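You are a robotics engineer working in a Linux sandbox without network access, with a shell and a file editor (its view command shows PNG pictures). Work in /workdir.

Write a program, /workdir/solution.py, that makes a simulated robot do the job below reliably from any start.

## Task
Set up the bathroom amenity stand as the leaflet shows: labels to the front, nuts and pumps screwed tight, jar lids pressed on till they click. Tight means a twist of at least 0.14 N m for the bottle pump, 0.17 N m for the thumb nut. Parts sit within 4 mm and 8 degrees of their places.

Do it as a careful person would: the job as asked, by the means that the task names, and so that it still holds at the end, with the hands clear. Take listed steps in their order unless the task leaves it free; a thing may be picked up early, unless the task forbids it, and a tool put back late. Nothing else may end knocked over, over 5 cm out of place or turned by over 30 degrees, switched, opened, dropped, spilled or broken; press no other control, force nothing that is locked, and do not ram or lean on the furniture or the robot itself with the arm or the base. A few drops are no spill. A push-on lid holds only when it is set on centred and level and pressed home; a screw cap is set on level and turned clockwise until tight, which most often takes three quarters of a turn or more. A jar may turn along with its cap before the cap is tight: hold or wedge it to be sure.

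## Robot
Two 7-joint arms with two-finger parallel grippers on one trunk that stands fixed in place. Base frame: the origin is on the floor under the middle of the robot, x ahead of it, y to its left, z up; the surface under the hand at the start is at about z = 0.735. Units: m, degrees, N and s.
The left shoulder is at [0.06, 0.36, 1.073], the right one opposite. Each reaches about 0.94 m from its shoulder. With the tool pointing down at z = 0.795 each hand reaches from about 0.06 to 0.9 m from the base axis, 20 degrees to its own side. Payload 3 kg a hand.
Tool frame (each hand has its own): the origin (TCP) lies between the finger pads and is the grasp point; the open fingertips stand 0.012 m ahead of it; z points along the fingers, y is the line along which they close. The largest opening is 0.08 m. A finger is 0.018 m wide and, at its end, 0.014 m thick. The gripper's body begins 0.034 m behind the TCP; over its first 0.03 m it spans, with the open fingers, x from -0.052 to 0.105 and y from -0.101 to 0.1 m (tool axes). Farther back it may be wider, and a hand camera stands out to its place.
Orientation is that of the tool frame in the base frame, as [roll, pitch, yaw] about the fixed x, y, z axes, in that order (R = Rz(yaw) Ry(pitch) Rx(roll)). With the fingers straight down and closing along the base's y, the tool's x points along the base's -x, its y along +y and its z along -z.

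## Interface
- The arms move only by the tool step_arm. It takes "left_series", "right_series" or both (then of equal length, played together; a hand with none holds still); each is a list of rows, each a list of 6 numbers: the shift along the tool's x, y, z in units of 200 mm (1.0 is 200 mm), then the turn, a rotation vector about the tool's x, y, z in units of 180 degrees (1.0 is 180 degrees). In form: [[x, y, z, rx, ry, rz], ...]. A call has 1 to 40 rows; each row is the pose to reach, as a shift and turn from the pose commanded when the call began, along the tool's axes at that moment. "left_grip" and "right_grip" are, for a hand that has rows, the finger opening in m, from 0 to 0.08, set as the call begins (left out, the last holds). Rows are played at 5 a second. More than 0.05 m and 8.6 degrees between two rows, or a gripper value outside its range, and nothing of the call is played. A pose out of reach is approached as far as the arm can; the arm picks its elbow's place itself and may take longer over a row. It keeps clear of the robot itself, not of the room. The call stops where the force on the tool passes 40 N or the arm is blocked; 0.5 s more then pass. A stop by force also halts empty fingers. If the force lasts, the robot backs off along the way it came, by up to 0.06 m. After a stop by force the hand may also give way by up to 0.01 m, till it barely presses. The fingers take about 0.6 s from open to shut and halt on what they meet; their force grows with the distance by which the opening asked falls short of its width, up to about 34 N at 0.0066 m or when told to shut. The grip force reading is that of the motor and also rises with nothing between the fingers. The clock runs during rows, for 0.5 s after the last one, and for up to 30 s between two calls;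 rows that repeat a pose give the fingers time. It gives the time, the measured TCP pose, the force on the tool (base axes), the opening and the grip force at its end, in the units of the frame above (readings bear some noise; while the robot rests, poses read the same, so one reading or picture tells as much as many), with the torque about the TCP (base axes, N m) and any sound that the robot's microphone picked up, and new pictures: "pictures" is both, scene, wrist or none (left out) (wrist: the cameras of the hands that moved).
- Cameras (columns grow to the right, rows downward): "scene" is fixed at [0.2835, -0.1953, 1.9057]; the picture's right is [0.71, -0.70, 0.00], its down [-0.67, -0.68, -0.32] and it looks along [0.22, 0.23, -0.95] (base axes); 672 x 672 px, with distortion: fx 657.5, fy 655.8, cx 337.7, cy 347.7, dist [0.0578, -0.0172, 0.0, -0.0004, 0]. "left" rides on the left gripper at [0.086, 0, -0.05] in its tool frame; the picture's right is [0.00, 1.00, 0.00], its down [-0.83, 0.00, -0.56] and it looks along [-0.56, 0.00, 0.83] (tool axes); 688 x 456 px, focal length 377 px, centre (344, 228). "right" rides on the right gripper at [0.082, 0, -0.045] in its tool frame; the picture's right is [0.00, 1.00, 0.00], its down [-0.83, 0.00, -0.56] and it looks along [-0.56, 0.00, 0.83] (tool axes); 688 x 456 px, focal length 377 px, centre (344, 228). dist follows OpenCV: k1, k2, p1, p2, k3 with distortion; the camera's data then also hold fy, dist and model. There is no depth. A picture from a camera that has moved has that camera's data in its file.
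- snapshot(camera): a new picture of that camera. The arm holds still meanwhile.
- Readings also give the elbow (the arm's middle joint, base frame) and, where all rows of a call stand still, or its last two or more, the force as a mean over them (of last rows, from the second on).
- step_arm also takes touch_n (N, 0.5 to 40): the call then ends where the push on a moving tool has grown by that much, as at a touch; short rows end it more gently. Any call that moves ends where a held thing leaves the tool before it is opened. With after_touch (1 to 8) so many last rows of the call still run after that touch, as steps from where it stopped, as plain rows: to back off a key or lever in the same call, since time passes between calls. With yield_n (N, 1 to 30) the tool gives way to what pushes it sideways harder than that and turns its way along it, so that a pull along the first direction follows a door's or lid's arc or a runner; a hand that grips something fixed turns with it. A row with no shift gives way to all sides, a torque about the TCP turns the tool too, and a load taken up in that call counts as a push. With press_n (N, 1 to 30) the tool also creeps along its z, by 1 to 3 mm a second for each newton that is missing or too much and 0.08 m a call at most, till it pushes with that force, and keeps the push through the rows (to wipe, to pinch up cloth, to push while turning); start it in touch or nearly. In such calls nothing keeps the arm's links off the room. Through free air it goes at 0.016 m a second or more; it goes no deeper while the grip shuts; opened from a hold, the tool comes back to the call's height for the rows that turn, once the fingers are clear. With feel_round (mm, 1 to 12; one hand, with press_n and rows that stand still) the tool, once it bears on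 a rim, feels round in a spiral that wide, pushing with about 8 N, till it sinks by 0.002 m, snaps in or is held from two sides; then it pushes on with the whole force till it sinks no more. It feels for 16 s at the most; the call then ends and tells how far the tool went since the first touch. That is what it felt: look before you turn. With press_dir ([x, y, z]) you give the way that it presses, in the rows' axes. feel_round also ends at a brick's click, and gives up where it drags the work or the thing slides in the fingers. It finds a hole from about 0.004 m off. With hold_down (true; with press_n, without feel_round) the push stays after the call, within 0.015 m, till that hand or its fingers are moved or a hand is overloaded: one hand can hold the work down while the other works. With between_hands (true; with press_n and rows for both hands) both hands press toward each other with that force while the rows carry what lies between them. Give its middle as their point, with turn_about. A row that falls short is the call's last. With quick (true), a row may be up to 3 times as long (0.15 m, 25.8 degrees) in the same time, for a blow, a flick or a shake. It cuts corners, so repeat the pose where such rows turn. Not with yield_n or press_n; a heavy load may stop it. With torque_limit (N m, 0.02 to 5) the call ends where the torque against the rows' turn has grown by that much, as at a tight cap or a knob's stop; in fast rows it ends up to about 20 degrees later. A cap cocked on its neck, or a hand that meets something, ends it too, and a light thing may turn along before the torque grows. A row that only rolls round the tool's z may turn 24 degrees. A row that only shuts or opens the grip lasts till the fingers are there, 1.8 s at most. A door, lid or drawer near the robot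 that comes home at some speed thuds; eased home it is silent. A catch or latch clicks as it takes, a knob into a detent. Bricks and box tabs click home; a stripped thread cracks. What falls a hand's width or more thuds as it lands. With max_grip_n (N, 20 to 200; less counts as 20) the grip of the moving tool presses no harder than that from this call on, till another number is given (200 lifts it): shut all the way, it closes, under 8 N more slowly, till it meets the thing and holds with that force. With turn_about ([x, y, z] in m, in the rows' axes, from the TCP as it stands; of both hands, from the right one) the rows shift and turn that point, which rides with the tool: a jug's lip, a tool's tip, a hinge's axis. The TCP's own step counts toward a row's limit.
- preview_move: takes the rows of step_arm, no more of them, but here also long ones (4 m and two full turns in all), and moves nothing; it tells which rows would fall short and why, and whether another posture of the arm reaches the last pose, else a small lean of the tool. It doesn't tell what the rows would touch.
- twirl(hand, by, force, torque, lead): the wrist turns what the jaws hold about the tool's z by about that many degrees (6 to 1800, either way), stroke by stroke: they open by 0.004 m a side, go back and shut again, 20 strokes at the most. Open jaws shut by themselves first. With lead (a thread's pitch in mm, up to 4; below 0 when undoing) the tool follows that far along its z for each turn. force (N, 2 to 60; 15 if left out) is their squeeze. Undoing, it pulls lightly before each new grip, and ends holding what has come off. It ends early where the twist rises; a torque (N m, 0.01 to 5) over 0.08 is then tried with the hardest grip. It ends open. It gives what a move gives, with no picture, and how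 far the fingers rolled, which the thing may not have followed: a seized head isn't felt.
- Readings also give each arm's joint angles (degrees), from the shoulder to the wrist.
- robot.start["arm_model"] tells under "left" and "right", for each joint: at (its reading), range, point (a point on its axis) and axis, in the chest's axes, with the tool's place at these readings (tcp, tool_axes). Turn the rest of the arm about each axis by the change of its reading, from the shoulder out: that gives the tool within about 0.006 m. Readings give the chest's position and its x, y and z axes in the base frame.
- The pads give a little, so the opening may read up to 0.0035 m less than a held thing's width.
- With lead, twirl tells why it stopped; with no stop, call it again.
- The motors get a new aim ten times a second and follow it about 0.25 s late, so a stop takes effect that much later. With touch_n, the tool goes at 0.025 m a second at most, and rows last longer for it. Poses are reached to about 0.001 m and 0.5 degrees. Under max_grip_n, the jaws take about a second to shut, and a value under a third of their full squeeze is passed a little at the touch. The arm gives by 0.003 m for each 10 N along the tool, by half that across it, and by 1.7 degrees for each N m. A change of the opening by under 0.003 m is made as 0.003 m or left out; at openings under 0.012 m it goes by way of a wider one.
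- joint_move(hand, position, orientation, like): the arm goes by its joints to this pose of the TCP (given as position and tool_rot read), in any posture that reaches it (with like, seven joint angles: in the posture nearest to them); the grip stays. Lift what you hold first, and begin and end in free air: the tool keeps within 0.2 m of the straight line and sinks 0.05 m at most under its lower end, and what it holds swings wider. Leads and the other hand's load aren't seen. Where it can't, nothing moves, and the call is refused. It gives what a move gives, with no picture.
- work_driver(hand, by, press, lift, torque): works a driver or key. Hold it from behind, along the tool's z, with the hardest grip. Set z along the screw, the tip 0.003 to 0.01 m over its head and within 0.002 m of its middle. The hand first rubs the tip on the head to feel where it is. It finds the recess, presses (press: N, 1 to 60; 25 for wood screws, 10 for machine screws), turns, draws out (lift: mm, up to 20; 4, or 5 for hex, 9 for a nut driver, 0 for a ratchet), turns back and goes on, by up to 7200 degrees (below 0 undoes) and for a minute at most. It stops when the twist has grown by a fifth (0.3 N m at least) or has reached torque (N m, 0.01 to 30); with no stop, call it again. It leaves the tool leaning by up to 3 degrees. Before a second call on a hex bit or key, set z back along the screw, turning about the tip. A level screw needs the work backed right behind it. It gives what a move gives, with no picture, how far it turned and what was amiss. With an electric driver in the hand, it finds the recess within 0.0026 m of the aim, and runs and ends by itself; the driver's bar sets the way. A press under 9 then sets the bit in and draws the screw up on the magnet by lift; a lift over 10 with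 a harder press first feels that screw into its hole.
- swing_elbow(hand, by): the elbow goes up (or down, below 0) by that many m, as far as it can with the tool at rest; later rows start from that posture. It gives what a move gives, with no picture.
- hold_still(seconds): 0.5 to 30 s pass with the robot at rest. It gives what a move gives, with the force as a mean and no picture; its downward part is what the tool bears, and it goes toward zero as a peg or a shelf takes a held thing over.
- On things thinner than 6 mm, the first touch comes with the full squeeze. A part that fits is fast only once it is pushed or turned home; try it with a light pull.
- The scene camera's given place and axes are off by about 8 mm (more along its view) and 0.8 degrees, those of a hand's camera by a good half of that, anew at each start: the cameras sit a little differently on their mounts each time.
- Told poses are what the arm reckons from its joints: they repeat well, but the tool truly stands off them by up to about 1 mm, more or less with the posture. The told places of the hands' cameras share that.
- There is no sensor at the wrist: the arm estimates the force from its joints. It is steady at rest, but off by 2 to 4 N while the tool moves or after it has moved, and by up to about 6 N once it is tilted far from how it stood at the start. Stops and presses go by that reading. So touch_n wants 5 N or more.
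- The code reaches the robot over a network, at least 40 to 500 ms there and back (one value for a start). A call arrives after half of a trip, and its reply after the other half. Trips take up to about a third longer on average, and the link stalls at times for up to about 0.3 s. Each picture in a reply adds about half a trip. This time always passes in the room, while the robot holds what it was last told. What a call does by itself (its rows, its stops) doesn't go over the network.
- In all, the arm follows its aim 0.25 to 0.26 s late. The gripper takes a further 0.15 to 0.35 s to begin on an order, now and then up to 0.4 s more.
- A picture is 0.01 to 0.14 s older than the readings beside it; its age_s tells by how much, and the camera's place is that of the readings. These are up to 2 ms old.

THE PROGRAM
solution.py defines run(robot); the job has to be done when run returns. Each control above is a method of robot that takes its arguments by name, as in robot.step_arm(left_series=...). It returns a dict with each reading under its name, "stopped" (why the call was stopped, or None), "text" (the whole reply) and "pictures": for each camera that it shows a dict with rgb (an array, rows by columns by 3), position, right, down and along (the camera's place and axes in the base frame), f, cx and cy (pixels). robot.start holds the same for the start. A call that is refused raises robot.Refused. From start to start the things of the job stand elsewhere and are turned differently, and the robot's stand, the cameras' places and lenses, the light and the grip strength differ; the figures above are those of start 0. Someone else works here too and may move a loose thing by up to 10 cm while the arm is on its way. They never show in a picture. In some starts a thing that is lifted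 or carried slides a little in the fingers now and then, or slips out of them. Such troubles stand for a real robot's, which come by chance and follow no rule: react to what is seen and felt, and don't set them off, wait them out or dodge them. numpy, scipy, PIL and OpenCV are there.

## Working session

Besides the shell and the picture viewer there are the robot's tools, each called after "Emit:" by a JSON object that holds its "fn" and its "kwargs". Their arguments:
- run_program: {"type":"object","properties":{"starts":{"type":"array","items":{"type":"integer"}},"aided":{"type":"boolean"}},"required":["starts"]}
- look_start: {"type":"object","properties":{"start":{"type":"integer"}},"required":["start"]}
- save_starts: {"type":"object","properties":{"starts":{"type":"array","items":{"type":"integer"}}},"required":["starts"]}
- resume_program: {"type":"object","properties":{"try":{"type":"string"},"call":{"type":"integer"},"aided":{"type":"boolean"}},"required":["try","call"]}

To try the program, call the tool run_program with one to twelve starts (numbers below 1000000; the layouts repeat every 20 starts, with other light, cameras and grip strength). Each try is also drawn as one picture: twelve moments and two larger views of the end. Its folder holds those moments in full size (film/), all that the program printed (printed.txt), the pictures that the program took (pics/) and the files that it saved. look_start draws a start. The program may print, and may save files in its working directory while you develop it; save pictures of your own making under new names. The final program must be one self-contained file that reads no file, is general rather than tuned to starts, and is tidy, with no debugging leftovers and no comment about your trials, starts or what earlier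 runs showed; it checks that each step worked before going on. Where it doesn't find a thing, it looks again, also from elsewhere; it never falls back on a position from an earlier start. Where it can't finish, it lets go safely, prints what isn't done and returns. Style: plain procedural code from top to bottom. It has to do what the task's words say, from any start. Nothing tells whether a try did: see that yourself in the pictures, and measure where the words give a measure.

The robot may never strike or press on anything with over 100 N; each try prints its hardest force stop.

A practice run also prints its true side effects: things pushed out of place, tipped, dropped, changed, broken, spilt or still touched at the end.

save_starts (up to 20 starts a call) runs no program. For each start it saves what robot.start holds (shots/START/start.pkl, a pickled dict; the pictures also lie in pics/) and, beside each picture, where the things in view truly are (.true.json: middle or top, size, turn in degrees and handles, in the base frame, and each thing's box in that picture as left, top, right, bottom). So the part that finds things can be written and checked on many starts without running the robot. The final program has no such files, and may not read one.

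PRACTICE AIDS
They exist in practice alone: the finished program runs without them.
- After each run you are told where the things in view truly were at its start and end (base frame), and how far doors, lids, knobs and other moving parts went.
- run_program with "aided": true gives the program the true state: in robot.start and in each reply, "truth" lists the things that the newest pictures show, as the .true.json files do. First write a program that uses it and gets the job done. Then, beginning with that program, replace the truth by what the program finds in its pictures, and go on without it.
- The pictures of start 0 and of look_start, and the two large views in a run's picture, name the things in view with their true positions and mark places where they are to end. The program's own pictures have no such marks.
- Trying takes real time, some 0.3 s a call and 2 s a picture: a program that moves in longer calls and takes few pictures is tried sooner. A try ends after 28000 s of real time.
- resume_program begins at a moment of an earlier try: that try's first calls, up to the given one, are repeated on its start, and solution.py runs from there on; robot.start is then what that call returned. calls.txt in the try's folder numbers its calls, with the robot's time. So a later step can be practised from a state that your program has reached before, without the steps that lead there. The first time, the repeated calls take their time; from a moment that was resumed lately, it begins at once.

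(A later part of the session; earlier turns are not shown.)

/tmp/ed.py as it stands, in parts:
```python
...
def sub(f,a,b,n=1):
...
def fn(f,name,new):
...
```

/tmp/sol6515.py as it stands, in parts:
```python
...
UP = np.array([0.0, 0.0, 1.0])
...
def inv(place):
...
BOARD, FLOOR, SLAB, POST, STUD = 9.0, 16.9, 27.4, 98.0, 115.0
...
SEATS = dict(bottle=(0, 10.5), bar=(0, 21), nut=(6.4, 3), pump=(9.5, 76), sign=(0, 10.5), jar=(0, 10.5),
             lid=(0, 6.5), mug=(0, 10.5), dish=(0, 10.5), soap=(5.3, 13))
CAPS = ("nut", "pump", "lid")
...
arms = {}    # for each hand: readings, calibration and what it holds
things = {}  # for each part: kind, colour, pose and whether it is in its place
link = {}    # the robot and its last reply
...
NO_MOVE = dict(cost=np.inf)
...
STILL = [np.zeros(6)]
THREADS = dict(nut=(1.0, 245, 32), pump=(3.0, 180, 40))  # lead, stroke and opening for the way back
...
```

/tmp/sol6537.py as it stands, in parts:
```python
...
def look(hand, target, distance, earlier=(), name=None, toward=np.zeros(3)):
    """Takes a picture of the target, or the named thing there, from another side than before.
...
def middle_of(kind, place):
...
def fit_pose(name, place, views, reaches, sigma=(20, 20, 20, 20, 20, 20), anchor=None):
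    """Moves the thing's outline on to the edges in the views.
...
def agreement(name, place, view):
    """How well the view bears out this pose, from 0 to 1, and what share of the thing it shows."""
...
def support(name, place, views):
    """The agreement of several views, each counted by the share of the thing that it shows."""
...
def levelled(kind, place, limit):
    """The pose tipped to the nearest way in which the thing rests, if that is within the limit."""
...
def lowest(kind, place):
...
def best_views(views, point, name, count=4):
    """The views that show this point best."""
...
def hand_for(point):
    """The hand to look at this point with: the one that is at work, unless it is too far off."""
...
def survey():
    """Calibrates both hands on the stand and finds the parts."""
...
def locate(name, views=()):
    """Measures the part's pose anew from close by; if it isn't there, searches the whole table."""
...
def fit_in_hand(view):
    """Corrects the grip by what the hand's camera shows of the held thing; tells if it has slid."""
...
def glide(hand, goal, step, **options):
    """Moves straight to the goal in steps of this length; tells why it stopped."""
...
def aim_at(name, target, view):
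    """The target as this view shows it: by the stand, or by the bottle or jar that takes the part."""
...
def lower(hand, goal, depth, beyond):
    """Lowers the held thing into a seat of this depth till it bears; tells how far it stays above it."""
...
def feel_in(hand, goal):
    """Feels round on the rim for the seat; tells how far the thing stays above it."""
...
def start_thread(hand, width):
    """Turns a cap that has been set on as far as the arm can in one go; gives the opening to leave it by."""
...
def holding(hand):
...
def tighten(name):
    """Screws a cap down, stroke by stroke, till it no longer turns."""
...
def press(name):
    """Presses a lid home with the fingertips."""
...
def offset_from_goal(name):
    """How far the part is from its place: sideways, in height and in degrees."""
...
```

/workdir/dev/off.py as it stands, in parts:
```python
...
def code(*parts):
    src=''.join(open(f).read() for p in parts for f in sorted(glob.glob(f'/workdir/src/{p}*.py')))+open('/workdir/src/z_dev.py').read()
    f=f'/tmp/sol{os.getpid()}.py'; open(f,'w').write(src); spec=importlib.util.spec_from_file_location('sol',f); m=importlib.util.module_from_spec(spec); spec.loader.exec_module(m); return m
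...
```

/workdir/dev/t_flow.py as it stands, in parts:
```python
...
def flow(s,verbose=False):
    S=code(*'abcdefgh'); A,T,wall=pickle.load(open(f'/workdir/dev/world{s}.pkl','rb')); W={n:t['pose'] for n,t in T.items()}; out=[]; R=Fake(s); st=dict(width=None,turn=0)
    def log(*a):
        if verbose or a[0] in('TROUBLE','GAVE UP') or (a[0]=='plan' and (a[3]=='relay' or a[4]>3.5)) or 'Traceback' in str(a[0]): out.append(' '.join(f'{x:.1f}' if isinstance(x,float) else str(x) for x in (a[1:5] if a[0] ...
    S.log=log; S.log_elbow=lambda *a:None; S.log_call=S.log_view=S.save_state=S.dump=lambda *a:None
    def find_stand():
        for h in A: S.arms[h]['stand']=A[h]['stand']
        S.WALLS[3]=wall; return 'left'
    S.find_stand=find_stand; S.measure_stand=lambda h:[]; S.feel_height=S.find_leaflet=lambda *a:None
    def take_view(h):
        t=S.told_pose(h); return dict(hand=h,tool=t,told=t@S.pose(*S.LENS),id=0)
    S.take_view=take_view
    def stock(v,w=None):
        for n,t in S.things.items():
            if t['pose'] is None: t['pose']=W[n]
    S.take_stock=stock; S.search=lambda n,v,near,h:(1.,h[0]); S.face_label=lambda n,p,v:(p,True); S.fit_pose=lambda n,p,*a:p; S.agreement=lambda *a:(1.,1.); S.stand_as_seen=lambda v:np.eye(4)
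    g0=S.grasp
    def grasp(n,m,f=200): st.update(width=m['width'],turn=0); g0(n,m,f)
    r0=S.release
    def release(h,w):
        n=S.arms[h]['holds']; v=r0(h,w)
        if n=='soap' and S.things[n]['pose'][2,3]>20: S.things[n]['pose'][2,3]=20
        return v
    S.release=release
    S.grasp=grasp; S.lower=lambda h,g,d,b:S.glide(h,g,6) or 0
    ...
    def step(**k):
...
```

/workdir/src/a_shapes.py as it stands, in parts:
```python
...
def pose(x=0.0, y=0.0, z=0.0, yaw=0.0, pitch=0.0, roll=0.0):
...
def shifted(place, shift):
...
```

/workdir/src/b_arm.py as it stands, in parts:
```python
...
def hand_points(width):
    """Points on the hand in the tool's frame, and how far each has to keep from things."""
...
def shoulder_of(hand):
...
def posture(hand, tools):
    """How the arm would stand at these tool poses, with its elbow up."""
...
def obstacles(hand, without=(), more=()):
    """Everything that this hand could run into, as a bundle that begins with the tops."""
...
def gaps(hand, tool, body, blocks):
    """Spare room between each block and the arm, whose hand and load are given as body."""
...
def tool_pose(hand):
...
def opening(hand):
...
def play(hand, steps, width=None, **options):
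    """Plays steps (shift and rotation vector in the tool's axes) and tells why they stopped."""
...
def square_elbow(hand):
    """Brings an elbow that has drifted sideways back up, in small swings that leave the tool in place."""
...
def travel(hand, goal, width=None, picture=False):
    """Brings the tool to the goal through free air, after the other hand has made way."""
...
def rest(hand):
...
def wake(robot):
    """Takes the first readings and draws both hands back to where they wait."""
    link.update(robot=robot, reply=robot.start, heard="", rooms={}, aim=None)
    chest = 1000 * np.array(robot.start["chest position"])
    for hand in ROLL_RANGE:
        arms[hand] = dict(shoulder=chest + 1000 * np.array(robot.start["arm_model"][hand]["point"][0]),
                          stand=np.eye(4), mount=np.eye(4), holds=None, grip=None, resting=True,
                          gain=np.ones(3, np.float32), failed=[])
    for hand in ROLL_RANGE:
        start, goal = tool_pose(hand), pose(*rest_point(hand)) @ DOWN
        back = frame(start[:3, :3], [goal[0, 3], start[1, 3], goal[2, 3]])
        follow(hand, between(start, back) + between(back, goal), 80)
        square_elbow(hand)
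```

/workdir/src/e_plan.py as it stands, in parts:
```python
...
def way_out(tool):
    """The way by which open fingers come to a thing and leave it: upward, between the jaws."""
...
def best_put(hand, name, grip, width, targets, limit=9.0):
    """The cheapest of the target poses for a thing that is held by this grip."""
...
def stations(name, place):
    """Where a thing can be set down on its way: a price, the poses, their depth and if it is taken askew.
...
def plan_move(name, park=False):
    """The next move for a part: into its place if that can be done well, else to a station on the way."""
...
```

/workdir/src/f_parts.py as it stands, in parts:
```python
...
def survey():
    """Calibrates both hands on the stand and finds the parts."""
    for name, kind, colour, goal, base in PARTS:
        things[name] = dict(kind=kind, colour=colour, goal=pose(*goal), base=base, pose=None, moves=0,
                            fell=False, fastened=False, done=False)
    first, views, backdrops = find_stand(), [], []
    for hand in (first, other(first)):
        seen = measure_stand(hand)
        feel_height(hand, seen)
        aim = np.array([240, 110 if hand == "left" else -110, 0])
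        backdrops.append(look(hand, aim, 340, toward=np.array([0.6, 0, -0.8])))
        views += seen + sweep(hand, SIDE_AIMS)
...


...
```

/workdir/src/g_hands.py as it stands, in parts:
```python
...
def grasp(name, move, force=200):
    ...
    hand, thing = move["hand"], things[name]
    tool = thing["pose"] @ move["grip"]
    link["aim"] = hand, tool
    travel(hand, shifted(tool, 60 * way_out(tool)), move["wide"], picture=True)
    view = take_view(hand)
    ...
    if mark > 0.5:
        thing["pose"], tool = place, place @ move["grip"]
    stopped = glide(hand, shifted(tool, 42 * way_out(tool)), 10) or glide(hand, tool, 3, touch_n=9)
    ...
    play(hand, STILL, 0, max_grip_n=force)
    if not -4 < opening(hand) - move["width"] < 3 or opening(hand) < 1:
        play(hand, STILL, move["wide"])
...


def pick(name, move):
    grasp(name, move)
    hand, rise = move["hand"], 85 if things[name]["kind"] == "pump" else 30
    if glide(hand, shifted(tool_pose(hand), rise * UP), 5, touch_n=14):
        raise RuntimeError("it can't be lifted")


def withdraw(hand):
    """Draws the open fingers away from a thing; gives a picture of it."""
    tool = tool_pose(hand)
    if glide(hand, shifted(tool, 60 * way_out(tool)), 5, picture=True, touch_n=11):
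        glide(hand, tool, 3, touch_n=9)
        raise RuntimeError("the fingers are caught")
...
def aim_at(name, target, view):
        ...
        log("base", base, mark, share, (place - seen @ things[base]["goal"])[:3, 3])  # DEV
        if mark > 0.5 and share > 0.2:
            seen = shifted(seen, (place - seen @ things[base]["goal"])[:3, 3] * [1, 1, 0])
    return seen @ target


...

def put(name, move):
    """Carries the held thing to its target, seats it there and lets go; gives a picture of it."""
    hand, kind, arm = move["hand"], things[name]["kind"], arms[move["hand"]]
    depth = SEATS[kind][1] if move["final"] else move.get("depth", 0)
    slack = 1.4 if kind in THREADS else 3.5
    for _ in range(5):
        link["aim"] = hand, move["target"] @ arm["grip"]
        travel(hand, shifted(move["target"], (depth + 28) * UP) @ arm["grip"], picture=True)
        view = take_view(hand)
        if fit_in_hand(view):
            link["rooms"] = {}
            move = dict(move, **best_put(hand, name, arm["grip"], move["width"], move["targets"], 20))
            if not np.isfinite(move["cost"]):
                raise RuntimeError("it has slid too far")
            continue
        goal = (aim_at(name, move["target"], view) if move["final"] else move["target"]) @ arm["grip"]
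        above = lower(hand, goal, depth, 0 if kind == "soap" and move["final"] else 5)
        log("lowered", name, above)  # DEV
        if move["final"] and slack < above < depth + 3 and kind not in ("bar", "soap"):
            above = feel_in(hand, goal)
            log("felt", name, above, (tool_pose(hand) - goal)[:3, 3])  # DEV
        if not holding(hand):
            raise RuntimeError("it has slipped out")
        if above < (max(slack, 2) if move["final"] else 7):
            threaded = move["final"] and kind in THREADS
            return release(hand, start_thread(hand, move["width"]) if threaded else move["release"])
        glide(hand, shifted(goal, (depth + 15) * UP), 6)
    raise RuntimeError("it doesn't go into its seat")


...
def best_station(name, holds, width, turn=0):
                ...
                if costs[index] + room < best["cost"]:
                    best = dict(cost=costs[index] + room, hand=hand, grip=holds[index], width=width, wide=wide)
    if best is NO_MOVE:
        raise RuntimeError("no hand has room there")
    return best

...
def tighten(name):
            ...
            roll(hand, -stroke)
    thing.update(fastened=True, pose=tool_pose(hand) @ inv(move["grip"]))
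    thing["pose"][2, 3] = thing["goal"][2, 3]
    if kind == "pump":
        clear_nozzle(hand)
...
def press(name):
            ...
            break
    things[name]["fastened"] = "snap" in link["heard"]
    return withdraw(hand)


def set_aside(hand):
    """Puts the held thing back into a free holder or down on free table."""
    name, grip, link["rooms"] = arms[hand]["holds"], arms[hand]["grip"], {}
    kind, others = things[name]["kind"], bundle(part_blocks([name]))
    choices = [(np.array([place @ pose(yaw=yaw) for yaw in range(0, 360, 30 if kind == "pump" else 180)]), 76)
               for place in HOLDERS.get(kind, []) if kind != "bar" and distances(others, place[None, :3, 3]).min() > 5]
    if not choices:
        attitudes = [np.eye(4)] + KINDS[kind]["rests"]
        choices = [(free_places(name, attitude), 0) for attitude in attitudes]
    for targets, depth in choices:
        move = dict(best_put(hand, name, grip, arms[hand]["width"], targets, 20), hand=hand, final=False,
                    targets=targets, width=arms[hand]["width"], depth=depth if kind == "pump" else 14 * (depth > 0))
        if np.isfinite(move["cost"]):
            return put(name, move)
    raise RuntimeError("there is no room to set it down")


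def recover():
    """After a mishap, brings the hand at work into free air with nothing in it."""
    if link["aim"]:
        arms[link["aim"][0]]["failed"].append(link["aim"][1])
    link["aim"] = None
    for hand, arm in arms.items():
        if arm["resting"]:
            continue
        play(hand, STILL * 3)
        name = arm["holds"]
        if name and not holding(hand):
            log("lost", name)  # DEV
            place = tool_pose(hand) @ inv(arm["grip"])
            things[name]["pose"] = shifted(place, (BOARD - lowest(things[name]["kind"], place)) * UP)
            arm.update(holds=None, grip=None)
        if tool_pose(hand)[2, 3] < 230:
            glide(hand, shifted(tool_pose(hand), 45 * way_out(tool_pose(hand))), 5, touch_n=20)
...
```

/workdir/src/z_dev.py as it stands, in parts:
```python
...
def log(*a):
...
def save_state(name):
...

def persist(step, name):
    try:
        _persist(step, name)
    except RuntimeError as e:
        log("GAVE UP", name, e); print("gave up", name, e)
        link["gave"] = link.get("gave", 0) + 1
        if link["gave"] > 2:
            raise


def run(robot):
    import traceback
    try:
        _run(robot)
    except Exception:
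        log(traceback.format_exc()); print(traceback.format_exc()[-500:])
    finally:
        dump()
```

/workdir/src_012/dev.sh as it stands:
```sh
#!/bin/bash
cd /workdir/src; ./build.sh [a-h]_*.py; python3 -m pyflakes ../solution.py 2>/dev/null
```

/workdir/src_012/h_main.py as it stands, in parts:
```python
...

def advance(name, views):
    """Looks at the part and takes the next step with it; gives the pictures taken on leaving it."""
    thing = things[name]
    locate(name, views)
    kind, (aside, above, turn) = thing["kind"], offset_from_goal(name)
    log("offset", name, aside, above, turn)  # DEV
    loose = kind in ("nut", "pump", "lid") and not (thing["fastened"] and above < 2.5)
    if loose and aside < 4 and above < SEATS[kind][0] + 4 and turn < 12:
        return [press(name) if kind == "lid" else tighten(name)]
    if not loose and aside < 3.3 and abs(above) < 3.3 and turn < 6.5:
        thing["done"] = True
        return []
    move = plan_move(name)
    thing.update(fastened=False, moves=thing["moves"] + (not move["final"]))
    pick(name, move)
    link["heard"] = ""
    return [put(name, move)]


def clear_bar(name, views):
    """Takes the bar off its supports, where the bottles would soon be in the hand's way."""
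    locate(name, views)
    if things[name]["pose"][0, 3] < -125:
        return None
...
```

```bash
cd /workdir/dev; cat > /tmp/e1.py <<'EOF'
import sys; sys.path.insert(0,'/workdir/dev')
from ed import *
sub('g','''    tool = thing["pose"] @ move["grip"]
    link["aim"] = hand, tool
    travel(hand, shifted(tool, 60''','''    tool = thing["pose"] @ move["taken"]
    link["aim"] = hand, tool
    travel(hand, shifted(tool, 60''')
sub('g','place, place @ move["grip"]','place, place @ move["taken"]')
sub('g','''    if not -4 < opening(hand) - move["width"] < 3 or''','''    if not -4 < opening(hand) - move["width"] < 3 + move["spread"] or''')
fn('g','pick','''
def pick(name, move):
    """Takes the thing and lifts it clear; lets go again if it is held back."""
    grasp(name, move)
    hand, kind, tool = move["hand"], things[name]["kind"], tool_pose(move["hand"])
    lifted = shifted(tool, (85 if kind == "pump" else 60) * way_out(tool))
    if glide(hand, lifted, 5, touch_n=10 if kind in CAPS else 14):
        if holding(hand):
            glide(hand, tool, 2, touch_n=9)
            release(hand, move["wide"])
        raise RuntimeError("it can't be lifted")
''')
sub('g','''        if mark > 0.5 and share > 0.2:
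            seen =''','''        if mark < 0.15 and share > 0.35:
            things[base]["done"] = False
            raise RuntimeError(f"the {base} has left its place")
        if mark > 0.5 and share > 0.2:
            seen =''')
fn('g','put','''
def put(name, move):
    """Carries the held thing to its target, seats it there and lets go; gives a picture of it."""
    hand, kind, arm = move["hand"], things[name]["kind"], arms[move["hand"]]
    final, depth, slack = move["final"], move["depth"], 1.4 if kind in THREADS else 3.5
    for _ in range(5):
        link["aim"] = hand, move["target"] @ arm["grip"]
        travel(hand, shifted(move["target"], (depth + 28) * UP) @ arm["grip"], picture=True)
        view = take_view(hand)
        if move["spread"] < 3 and fit_in_hand(view):
            link["rooms"] = {}
            move = dict(move, **best_put(hand, name, arm["grip"], move["width"], move["targets"], 20))
            if not np.isfinite(move["cost"]):
                raise RuntimeError("it has slid too far")
            continue
        goal = (aim_at(name, move["target"], view) if final else move["target"]) @ arm["grip"]
        above = lower(hand, goal, depth, 0 if kind == "soap" and final else 5 + move["spread"])
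        log("lowered", name, above)  # DEV
        if final and slack < above < depth + 3 and kind not in ("bar", "soap") and holding(hand):
            above = feel_in(hand, goal)
            log("felt", name, above, (tool_pose(hand) - goal)[:3, 3])  # DEV
        if not holding(hand):
            raise RuntimeError("it has slipped out")
        if above < (max(slack, 2) if final else 7 + move["spread"]):
            threaded = final and kind in THREADS
            return release(hand, start_thread(hand, move["width"]) if threaded else move["release"])
        glide(hand, shifted(goal, (depth + 15) * UP), 6)
    raise RuntimeError("it doesn't go into its seat")
''')
sub('g','''                    best = dict(cost=costs[index] + room, hand=hand, grip=holds[index], width=width, wide=wide)
''','''                    best = dict(cost=costs[index] + room, hand=hand, taken=holds[index], grip=holds[index],
                                width=width, spread=0, wide=wide)
''')
sub('g','''    things[name]["fastened"] = "snap" in link["heard"]
''','')
sub('g','''    thing.update(fastened=True, pose=tool_pose(hand) @ inv(move["grip"]))
    thing["pose"][2, 3] = thing["goal"][2, 3]
''','''    thing["pose"] = pose(*tool_pose(hand)[:2, 3], thing["goal"][2, 3])
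''')
fn('g','set_aside','''
def set_aside(hand):
    """Sets the held thing down at the first station that the hand can reach with it."""
    name, grip, width, link["rooms"] = arms[hand]["holds"], arms[hand]["grip"], arms[hand]["width"], {}
    for _, targets, depth, _ in stations(name, tool_pose(hand) @ inv(grip)):
        move = best_put(hand, name, grip, width, targets, 14)
        if move is not NO_MOVE:
            put(name, dict(move, hand=hand, final=False, targets=targets, width=width, spread=0, depth=depth))
            return
    raise RuntimeError("there is no room to set it down")


def free_hand(hand, on_the_spot):
    """Backs the hand off into free air and rids it of what it holds."""
    arm, name = arms[hand], arms[hand]["holds"]
    play(hand, STILL * 3)
    tool = tool_pose(hand)
    if name and not holding(hand):
        log("lost", name)  # DEV
        place = tool @ inv(arm["grip"])
        things[name].update(pose=shifted(place, (BOARD - lowest(things[name]["kind"], place)) * UP), fell=True)
        arm.update(holds=None, grip=None)
    if arm["holds"] and on_the_spot:
        glide(hand, shifted(tool, -tool[2, 3] * UP), 2.5, touch_n=7)
        things[name]["fell"] = True
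        release(hand, opening(hand) + 12)
    elif tool[2, 3] < 230:
        glide(hand, shifted(tool, 60 * way_out(tool)), 5, touch_n=20)
    if tool_pose(hand)[2, 3] > 170:
        square_elbow(hand)
    if arm["holds"]:
        set_aside(hand)
''')
fn('g','recover','''
def recover():
    """After a mishap, brings the hand at work into free air with nothing in it."""
    if link["aim"]:
        arms[link["aim"][0]]["failed"].append(link["aim"][1])
    for attempt in range(4):
        try:
            for hand in arms:
                if not arms[hand]["resting"]:
                    free_hand(hand, on_the_spot=attempt > 1)
            return
        except (RuntimeError, link["robot"].Refused) as trouble:
            log("TROUBLE in recover", trouble)  # DEV
            link["trouble"] = trouble
    raise RuntimeError(f"a hand can't be freed: {link['trouble']}")
''')
fn('h','advance','''
def advance(name, views):
    """Looks at the part and takes the next step with it; gives the pictures taken on leaving it."""
    thing = things[name]
    if thing["base"] and not things[thing["base"]]["done"]:
        return []
    locate(name, views)
    kind, (aside, above, turn) = thing["kind"], offset_from_goal(name)
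    log("offset", name, aside, above, turn)  # DEV
    if aside < 3.3 and turn < 6.5 and (thing["fastened"] and above < 2.5 if kind in CAPS else abs(above) < 3.3):
        thing["done"] = True
        return []
    if kind in CAPS and aside < 8 and turn < 12 and above < SEATS[kind][0] + 4:
        if thing["fastened"] < 2 or above < max(SEATS[kind][0] - 2, 2.5):
            view = press(name) if kind == "lid" else tighten(name)
            thing.update(fastened=thing["fastened"] + 1, fell=False)
            return [view]
    move = plan_move(name)
    thing.update(fastened=0, moves=thing["moves"] + (not move["final"]))
    pick(name, move)
    link["heard"] = ""
    return [put(name, move)]
''')
fn('h','persist','''
def persist(step, name):
    """Repeats a step with a part till it has no more to do, with new tries after mishaps."""
    views = []
    while things[name]["steps"] < 16:
        things[name]["steps"] += 1
        try:
            link["aim"] = None
            views = step(name, views)
            if not views:
                return
        except (RuntimeError, link["robot"].Refused) as trouble:
            log("TROUBLE", name, trouble)  # DEV
            link["trouble"], views = trouble, []
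            recover()
    raise RuntimeError(f"the {name} can't be brought into its place ({link['trouble']})")


def inspect():
    """Looks the stand over and takes back the tick from loose parts that are no longer as they were left."""
    views = []
    for y in (110, -110, 0):
        aim = np.array([-25, y, 50.0])
        views.append(look(hand_for(aim), aim, 280, views[-1:]))
    for name, thing in things.items():
        chosen = best_views(views, middle_of(thing["kind"], thing["pose"]), name)
        log("inspect", name, [np.round(agreement(name, thing["pose"], view), 2).tolist() for view in chosen])  # DEV
        if thing["kind"] in ("sign", "jar", "lid", "mug", "dish", "soap") and chosen:
            thing["done"] = support(name, fit_pose(name, thing["pose"], chosen, (3, 2), [1] * 6), chosen) > 0.3


def undone():
    return [name for name in things if not things[name]["done"]]
''')
fn('h','run','''
def run(robot):
    wake(robot)
    try:
        survey()
        persist(clear_bar, "locking bar")
        for last_look in (True, False):
            while undone():
                log("=====", undone()[0], link["reply"]["time_s"]); save_state(undone()[0])  # DEV
                persist(advance, undone()[0])
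            if last_look:
                inspect()
    except (RuntimeError, robot.Refused) as trouble:
        print("Stopped:", trouble)
    for hand in arms:
        try:
            if not arms[hand]["resting"]:
                rest(hand)
        except (RuntimeError, robot.Refused) as trouble:
            print("Not back at rest:", trouble)
    print("Not done: " + ", ".join(undone()) if undone() else "The stand is set up.")
''')
sub('f','fell=False, fastened=False, done=False)','steps=0, fell=False, fastened=0, done=False)')
sub('b','heard="", rooms={}, aim=None)','heard="", rooms={}, aim=None, trouble="it doesn\'t stay there")')
EOF
python3 /tmp/e1.py
python3 - <<'EOF'
p='/workdir/src/z_dev.py'; s=open(p).read()
s=s.replace('''        link["gave"] = link.get("gave", 0) + 1
''','''        link["gave"] = link.get("gave", 0) + 1; things[name]["done"] = True
''')
open(p,'w').write(s)
p='/workdir/dev/t_flow.py'; s=open(p).read()
s=s.replace("S.face_label=lambda n,p,v:(p,True);","S.turned_right=lambda n,p,v:(p,True); S.follow_stand=lambda v:None; S.best_views=lambda v,*a:v;").replace("S.things[n]['pose'][2,3]=20","S.things[n]['pose'][2,3]=25.1").replace("S.things[n]['pose'][2,3]>20","S.things[n]['pose'][2,3]>26")
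s=s.replace("        return v\n    S.release","        t=S.things[n]; q=S.levelled(t['kind'],t['pose'],30)\n        if t['pose'][0,3]<-140 and q is not None: t['pose']=S.shifted(q,-S.lowest(t['kind'],q)*S.UP)\n        return v\n    S.release")
open(p,'w').write(s)
EOF
cd ../src; ./dev.sh; cd ../dev; export OMP_NUM_THREADS=1; (timeout 400 python3 t_flow.py 2 7 > /tmp/o1 2>&1 & timeout 400 python3 t_flow.py 8 11 >/tmp/o2 2>&1; wait); cat /tmp/o1 /tmp/o2
```

```text
2108 ../solution.py
2 [685. -20.] cpu 18 sim 184: locking bar right relay 8.8; TROUBLE shampoo bottle no free way for the right hand; TROUBLE shampoo bottle no free way for the right hand; TROUBLE shampoo bottle no free way for the right hand; TROUBLE shampoo bottle no free way for the right hand; TROUBLE shampoo bottle no free way for the right hand; TROUBLE shampoo bottle no free way for the right hand; TROUBLE shampoo bottle no free way for the right hand; TROUBLE shampoo bottle no free way for the right hand; TROUBLE shampoo bottle no free way for the right hand; TROUBLE shampoo bottle no free way for the right hand; TROUBLE shampoo bottle no free way for the right hand; TROUBLE shampoo bottle no free way for the right hand; TROUBLE shampoo bottle no free way for the right hand; TROUBLE shampoo bottle no free way for the right hand; TROUBLE shampoo bottle no free way for the right hand; TROUBLE shampoo bottle no free way for the right hand; GAVE UP shampoo bottle the shampoo bottle can't be brought into its place (no free way for the right hand); gave up shampoo bottle the shampoo bottle can't be brought into its place (no free way for the right hand); TROUBLE shower gel bottle no free way for the right hand; TROUBLE shower gel bottle no free way for the right hand; TROUBLE shower gel bottle no free way for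 the right hand; TROUBLE shower gel bottle no free way for the right hand; TROUBLE shower gel bottle no free way for the right hand; TROUBLE shower gel bottle no free way for the right hand; TROUBLE shower gel bottle no free way for the right hand; TROUBLE shower gel bottle no free way for the right hand; TROUBLE shower gel bottle no free way for the right hand; TROUBLE shower gel bottle no free way for the right hand; TROUBLE shower gel bottle no free way for the right hand; TROUBLE shower gel bottle no free way for the right hand; TROUBLE shower gel bottle no free way for the right hand; TROUBLE shower gel bottle no free way for the right hand; TROUBLE shower gel bottle no free way for the right hand; TROUBLE shower gel bottle no free way for the right hand; GAVE UP shower gel bottle the shower gel bottle can't be brought into its place (no free way for the right hand); gave up shower gel bottle the shower gel bottle can't be brought into its place (no free way for the right hand); TROUBLE body lotion bottle no free way for the right hand; TROUBLE body lotion bottle no free way for the right hand; TROUBLE body lotion bottle no free way for the right hand; TROUBLE body lotion bottle no free way for the right hand; TROUBLE body lotion bottle no free way for the right hand; TROUBLE body lotion bottle no free way for the right hand; TROUBLE body lotion bottle no free way for the right hand; TROUBLE body lotion bottle no free way for the right hand; TROUBLE body lotion bottle no free way for the right hand; TROUBLE body lotion bottle no free way for the right hand; TROUBLE body lotion bottle no free way for the right hand; TROUBLE body lotion bottle no free way for the right hand; TROUBLE body lotion bottle no free way for the right hand; TROUBLE body lotion bottle no free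 way for the right hand; TROUBLE body lotion bottle no free way for the right hand; TROUBLE body lotion bottle no free way for the right hand; GAVE UP body lotion bottle the body lotion bottle can't be brought into its place (no free way for the right hand); gave up body lotion bottle the body lotion bottle can't be brought into its place (no free way for the right hand); Stopped: the body lotion bottle can't be brought into its place (no free way for the right hand); Not back at rest: no free way for the right hand; Not done: locking bar, left thumb nut, right thumb nut, shampoo pump, shower gel pump, body lotion pump, sign, blue jar, pink jar, blue jar's lid, pink jar's lid, right mug, left mug, soap dish, soap
7 [635.  81.] cpu 57 sim 1699: locking bar left relay 1.9; shampoo bottle left relay 7.7; shampoo bottle left relay 7.4; left mug right relay 1.0; soap dish right relay 3.1; The stand is set up.
8 [ 637. -120.] cpu 43 sim 1647: locking bar right relay 1.3; body lotion bottle left relay 12.4; body lotion bottle right final 8.3; right thumb nut left relay 1.4; The stand is set up.
11 [ 588. -170.] cpu 75 sim 1654: locking bar right relay 2.6; right mug right relay 10.7; right mug left relay 8.3; The stand is set up.
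```

```bash
cd /workdir/dev; sed -i "s/('\\\\n' if verbose else '; ').join(out)/('\\\\n' if verbose else '; ').join(out if verbose else list(dict.fromkeys(out))[:14])/" t_flow.py; cat > /tmp/t.py <<'EOF'
import sys; sys.path.insert(0,'/workdir/dev')
import t_flow,off
from t_flow import *
c0=t_flow.code
def code(*a):
    S=c0(*a); r0=S.route
    def route(h,g,w):
        r=r0(h,g,w)
        if r is None and S.link['reply']['time_s']>150:
            t=S.tool_pose(h); print(h,t[:3].round(2),g[:3].round(2),S.posture(h,t),S.shoulder_of(h)); B=S.obstacles(h); 
            for z in (0,50,100,200): gg=S.gaps(h,S.shifted(t,z*S.UP),S.hand_points(80),B); print(gg.min(),gg.argmin(),len(gg))
            sys.exit()
        return r
    S.route=route; return S
t_flow.code=code; flow(2)
EOF
OMP_NUM_THREADS=1 python3 /tmp/t.py 2>&1 | tail -20 | cut -c1-500
```

```text
right [[  -0.47    0.87   -0.17 -167.73]
 [   0.81    0.5     0.3   237.57]
 [   0.34   -0.     -0.94  280.13]] [[  -1.     -0.     -0.   -253.8 ]
 [  -0.      1.     -0.   -340.97]
 [   0.     -0.     -1.    326.89]] {'wrist': array([-199.87,  120.11,  469.24]), 'forearm': array([ 0.61,  0.67, -0.42]), 'side': array([-0.62,  0.71,  0.34]), 'span': np.float64(640.953498531706), 'wring': np.float64(-20.512039039799674), 'roll': np.float64(-100.34824727754892), 'fold': np.float64(60.87804090221661), 'twist': np.float64(10.256985142200557)} [-623.79 -342.12  337.09]
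-28.2884956644356 53 54
-28.2884956644356 53 54
-28.2884956644356 53 54
-28.2884956644356 53 54
```

```bash
cd /workdir; wc -l src/*.py; cat src/b_arm.py
```

```text
   291 src/a_shapes.py
   291 src/b_arm.py
   271 src/c_camera.py
   407 src/d_vision.py
   249 src/e_plan.py
   152 src/f_parts.py
   279 src/g_hands.py
   101 src/h_main.py
    67 src/z_dev.py
  2108 total
# ---------------------------------------------------------------- the arms

ROLL_RANGE = {"left": (-209, 119), "right": (-119, 209)}
LENS, LENS_AXIS = np.array([86.0, 0.0, -50.0]), np.array([-0.563, 0.0, 0.826])
FINGER = shell([block(-9, 9, 0, 14, -7, 12.5), block(-10.5, 10.5, 1, 17, -22, -7),
                block(-13, 13, 1, 26, -34, -22)], 4.7)
PALM = shell([block(-20, 20, -103, 103, -110, -34, 6), block(-53, -28, -18, 18, -82, -44),
              block(-14, 14, -14, 14, -14, 14, place=pose(96, 0, -65, pitch=-34)),
              block(-35, 35, -5, 5, -5, 5, place=pose(55, 0, -83, pitch=-24))], 9)
CUFF = shell([block(-45, 45, -45, 97, -160, -106, 25), block(-6, 6, -105, -45, -135, -106)], 14)
BALL_RADII = np.array([58, 58, 66, 62, 58, 55, 55, 70])


def hand_points(width):
    """Points on the hand in the tool's frame, and how far each has to keep from things."""
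    finger = FINGER + [0, width / 2, 0]
    points = np.vstack([finger, finger * [1, -1, 1], PALM, CUFF])
    return points, np.repeat([0.7, 2.0, 5.0], [2 * len(FINGER), len(PALM), len(CUFF)])


def shoulder_of(hand):
    return moved(inv(arms[hand]["stand"]), arms[hand]["shoulder"][None])[0]


def posture(hand, tools):
    """How the arm would stand at these tool poses, with its elbow up."""
    shoulder, along, point = shoulder_of(hand), tools[..., :3, 2], tools[..., :3, 3]

    def across(vector, axis):
        return vector - dot(vector, axis)[..., None] * axis

    outward = unit((point - shoulder) * [1, 1, 0])
    offset = unit(across(outward, along))
    for _ in range(5):
        wrist = point - 207 * along - 88 * offset
        span, line = norm(wrist - shoulder), unit(wrist - shoulder)
        bend = np.arccos(np.clip((393 ** 2 + span ** 2 - 327 ** 2) / (2 * 393 * span), -1, 1)) + 0.211
        forearm = line * np.cos(bend)[..., None] - unit(across(UP, line)) * np.sin(bend)[..., None]
        offset = unit(across(forearm + 0.25 * outward, along))
    back = -tools[..., :3, 0]
    roll = np.degrees(np.arctan2(dot(np.cross(back, offset), along), dot(back, offset)))
    middle, side, level = np.mean(ROLL_RANGE[hand]), np.cross(offset, along), unit(np.cross(UP, forearm))
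    return dict(wrist=wrist, forearm=forearm, side=side, span=span,
                wring=np.degrees(np.arctan2(dot(np.cross(side, level), forearm), dot(side, level))),
                roll=(roll - middle + 180) % 360 - 180 + middle,
                fold=np.degrees(np.arctan2(dot(forearm, offset), dot(forearm, along))),
                twist=angle(offset, across(outward, along)))


def lean_cost(lean):
    return lean / 25 + (lean / 60) ** 2


def strain(hand, tools):
    """Cost of holding the tool at these poses; infinite where the arm can't."""
    arm = posture(hand, tools)
    lean = angle(tools[..., :3, 2], -UP)
    spare = np.minimum(arm["roll"] - ROLL_RANGE[hand][0], ROLL_RANGE[hand][1] - arm["roll"])
    able = (arm["span"] < 713) & (arm["span"] > 270) & (spare > 10 + 0.15 * lean) \
        & (arm["fold"] > 0.3 * lean - 3) & (arm["twist"] < 70)
    cost = lean_cost(lean) + np.maximum(arm["span"] - 690, 0) / 25 + np.maximum(45 - spare, 0) / 25 \
        + np.maximum(20 - arm["fold"], 0) / 20
    return np.where(able, cost, np.inf)


def blocks_of(name, place):
    return [(place @ own, half, corner) for own, half, corner in KINDS[things[name]["kind"]]["blocks"]]


def part_blocks(without=()):
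    """The blocks of all parts whose places are known."""
    return [piece for name, thing in things.items() if thing["pose"] is not None and name not in without
            for piece in blocks_of(name, thing["pose"])]


def obstacles(hand, without=(), more=()):
    """Everything that this hand could run into, as a bundle that begins with the tops."""
    idle = moved(inv(arms[hand]["stand"]), rest_point(other(hand))[None])[0]
    idle_arm = block(-450, 60, -110, 135, -15, 500, place=pose(*idle))
    return bundle(TOPS + FIXTURES + WALLS + part_blocks(without) + [idle_arm] + list(more))


def arm_balls(hand, tools):
    """Middles of the balls that cover the wrist and the forearm at these tool poses."""
    arm, point, axis = posture(hand, tools), tools[..., :3, 3], tools[..., :3, 2]
    wrist, side, forearm = arm["wrist"], arm["side"], arm["forearm"]
    return np.stack([point - 185 * axis, point - 245 * axis, wrist, wrist + 45 * side, wrist + 80 * side,
                     wrist + 72 * side - 80 * forearm, wrist + 55 * side - 160 * forearm,
                     wrist - 250 * forearm], -2)


def gaps(hand, tool, body, blocks):
    """Spare room between each block and the arm, whose hand and load are given as body."""
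    points, needs = moved(tool, body[0]), body[1]
    middle = points.mean(0)
    clear = distances(blocks, np.vstack([arm_balls(hand, tool), middle])) \
        - np.r_[BALL_RADII, norm(points - middle).max()]
    near = clear[:, -1] < 25
    clear[near, -1] = (distances([part[near] for part in blocks], points) - needs).min(1)
    return clear.min(1)


def other(hand):
    return "left" if hand == "right" else "right"


def rest_point(hand):
    """Where an idle hand waits, in the base frame."""
    return arms[hand]["shoulder"] + [370, 0, -10]


def reading(hand, name):
    return link["reply"][f"{hand}_{name}"]


def told_pose(hand):
    axes = Rotation.from_euler("xyz", reading(hand, "tool_rot"), degrees=True).as_matrix()
    return frame(axes, 1000 * np.array(reading(hand, "position")))


def tool_pose(hand):
    return inv(arms[hand]["stand"]) @ told_pose(hand)


def opening(hand):
    return 1000 * reading(hand, "gripper_width")


def roll_of(hand):
    return reading(hand, "joint angles")[6] * (1 if hand == "left" else -1)


def play(hand, steps, width=None, **options):
    """Plays steps (shift and rotation vector in the tool's axes) and tells why they stopped."""
    options[f"{hand}_series"] = (np.array(steps, float) / [200, 200, 200, 180, 180, 180]).tolist()
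    if width is not None:
        options[f"{hand}_grip"] = float(np.clip(width, 0, 80)) / 1000
    link["reply"] = link["robot"].step_arm(**options)
    link["heard"] += link["reply"]["text"].partition("heard:")[2].partition("\n")[0]
    log_call(hand, steps, width, options)  # DEV
    return link["reply"]["stopped"]


def follow(hand, path, width=None, picture=False, **options):
    """Moves through these poses, in as many calls as it takes; tells why it stopped."""
    for _ in range(len(path) // 12 + 4):
        if not path:
            return None
        start = tool_pose(hand)
        path = between(start, path[0], 48, 8.4) + path[1:]
        steps = [as_step(inv(start) @ place) for place in path[:40]]
        count = next((i for i, step in enumerate(steps) if norm(step[3:]) > 150), len(steps))
        path = path[count:]
        if picture and not path:
            options["pictures"] = "wrist"
        stopped = play(hand, steps[:count], width, **options)
        if stopped:
            return stopped
    return "the arm doesn't follow" if path else None


def roll(hand, degrees, shift=(0, 0, 0), rate=23.5, **options):
    """Turns the tool about its own axis, clockwise as seen from behind, and shifts it along its axes."""
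    count = max(1, int(np.ceil(abs(degrees) / rate)))
    return play(hand, np.arange(1, count + 1)[:, None] / count * np.r_[shift, 0, 0, degrees], **options)


def square_elbow(hand):
    """Brings an elbow that has drifted sideways back up, in small swings that leave the tool in place."""
    for _ in range(6):
        joints, arm = np.array(reading(hand, "joint angles")), posture(hand, tool_pose(hand))
        if abs(joints[2]) < 10:
            break
        sign = 1 if hand == "left" else -1
        square = np.array([joints[0] + joints[2] * np.cos(np.radians(joints[1])), joints[1], 0, joints[3],
                           sign * arm["wring"], joints[5], sign * arm["roll"]])
        like = joints + (square - joints) * min(1, 20 / abs(joints[2]))
        link["reply"] = link["robot"].joint_move(hand=hand, position=reading(hand, "position"),
                                                 orientation=reading(hand, "tool_rot"), like=like.tolist())
        log_elbow(hand, joints, square)  # DEV
        if abs(reading(hand, "joint angles")[2] - joints[2]) < 3:
            break


def between(start, goal, shift=45.0, turn=8.0, laps=0):
    """Even steps from start to goal; laps adds whole turns about the vertical."""
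    change = Rotation.from_matrix(goal[:3, :3] @ start[:3, :3].T)
    quaternion = change.as_quat(canonical=True)
    yaw = np.degrees(2 * np.arctan2(quaternion[2], quaternion[3])) + 360 * laps
    tip = (Rotation.from_rotvec(-yaw * UP, degrees=True) * change).as_rotvec(degrees=True)
    way = goal[:3, 3] - start[:3, 3]
    count = int(max(1, np.ceil(norm(way) / shift), np.ceil((abs(yaw) + norm(tip)) / turn)))
    parts = np.arange(1, count + 1)[:, None] / count
    turns = Rotation.from_rotvec(parts * yaw * UP, degrees=True) \
        * Rotation.from_rotvec(parts * tip, degrees=True)
    return list(frame(turns.as_matrix() @ start[:3, :3], start[:3, 3] + parts * way))


def swing(hand, start, goal):
    """Steps from start to goal that turn the way the last joint allows, or None."""
    for laps in (0, 1, -1):
        path = between(start, goal, laps=laps)
        arm = posture(hand, np.array([start] + path))
        if np.abs(np.diff(arm["roll"])).max() < 90 and arm["span"][1:].max() < 716 \
                and arm["span"][1:].min() > 240 and arm["twist"][1:].max() < 80:
            return path
    return None


def load_points(hand, width):
    """Like hand_points, with the thing in the hand added."""
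    points, needs = hand_points(width)
    if arms[hand]["holds"]:
        name, grip = arms[hand]["holds"], arms[hand]["grip"]
        load = moved(inv(grip), shell(KINDS[things[name]["kind"]]["blocks"], 7))
        points, needs = np.vstack([points, load]), np.r_[needs, np.full(len(load), 1.0)]
    return points, needs


def route(hand, goal, width):
    """The way to the goal in two parts: up as far as is needed and across, then down. Or None."""
    start, blocks = tool_pose(hand), obstacles(hand, [arms[hand]["holds"]])
    body = load_points(hand, width)
    base = max(min(start[2, 3], 170), goal[2, 3])
    if not arms[hand]["holds"] and norm((goal - start)[:2, 3]) > 40:
        base = max(base, 150)
    inward = unit((moved(inv(arms[hand]["stand"]), rest_point(hand)[None])[0] - start[:3, 3]) * [1, 1, 0])
    best, best_merit = None, -np.inf
    for detour in (False, True):
        for rise in (0, 25, 50, 80, 120, 170):
            first, last = (shifted(end, UP * max(base + rise - end[2, 3], 0)) for end in (start, goal))
            corners = [first, last]
            if detour:
                pivot = first[:3, 3] + 150 * inward
                corners[1:1] = [frame(first[:3, :3], pivot), frame(last[:3, :3], pivot)]
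            legs = [swing(hand, a, b) for a, b in zip(corners, corners[1:])]
            if None in legs:
                continue
            across = [first] + sum(legs, [])
            room = min(gaps(hand, place, body, blocks).min() for place in across)
            merit = min(room, 18) - 0.03 * rise - 3 * detour
            if room > 0 and merit > best_merit:
                up = between(start, first, 35) + [first] if first[2, 3] > start[2, 3] + 1 else []
                down = between(last, goal, 35) + [goal]
                best, best_merit = (up + sum((leg + leg[-1:] for leg in legs), [])[:-1], down), merit
            if best_merit > 18 - 0.03 * rise - 3 * detour - 0.7:
                return best
    return best


def travel(hand, goal, width=None, picture=False):
    """Brings the tool to the goal through free air, after the other hand has made way."""
    if not arms[other(hand)]["resting"]:
        rest(other(hand))
    arms[hand]["resting"] = False
    go(hand, goal, width, picture)


def go(hand, goal, width=None, picture=False):
    way = route(hand, goal, max(opening(hand), width or 0))
    if way is None:
        raise RuntimeError(f"no free way for the {hand} hand")
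    stopped = follow(hand, way[0], width)
    if not stopped:
        square_elbow(hand)
        stopped = follow(hand, way[1], picture=picture)
    miss = as_step(inv(goal) @ tool_pose(hand))
    if stopped or norm(miss[:3]) > 6 or norm(miss[3:]) > 4:
        raise RuntimeError(f"the {hand} hand didn't arrive: {stopped}")


def rest(hand):
    go(hand, inv(arms[hand]["stand"]) @ pose(*rest_point(hand)) @ DOWN)
    arms[hand]["resting"] = True


def wake(robot):
    """Takes the first readings and draws both hands back to where they wait."""
    link.update(robot=robot, reply=robot.start, heard="", rooms={}, aim=None, trouble="it doesn't stay there")
    chest = 1000 * np.array(robot.start["chest position"])
    for hand in ROLL_RANGE:
        arms[hand] = dict(shoulder=chest + 1000 * np.array(robot.start["arm_model"][hand]["point"][0]),
                          stand=np.eye(4), mount=np.eye(4), holds=None, grip=None, resting=True,
                          gain=np.ones(3, np.float32), failed=[])
    for hand in ROLL_RANGE:
        start, goal = tool_pose(hand), pose(*rest_point(hand)) @ DOWN
        back = frame(start[:3, :3], [goal[0, 3], start[1, 3], goal[2, 3]])
        follow(hand, between(start, back) + between(back, goal), 80)
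        square_elbow(hand)
```

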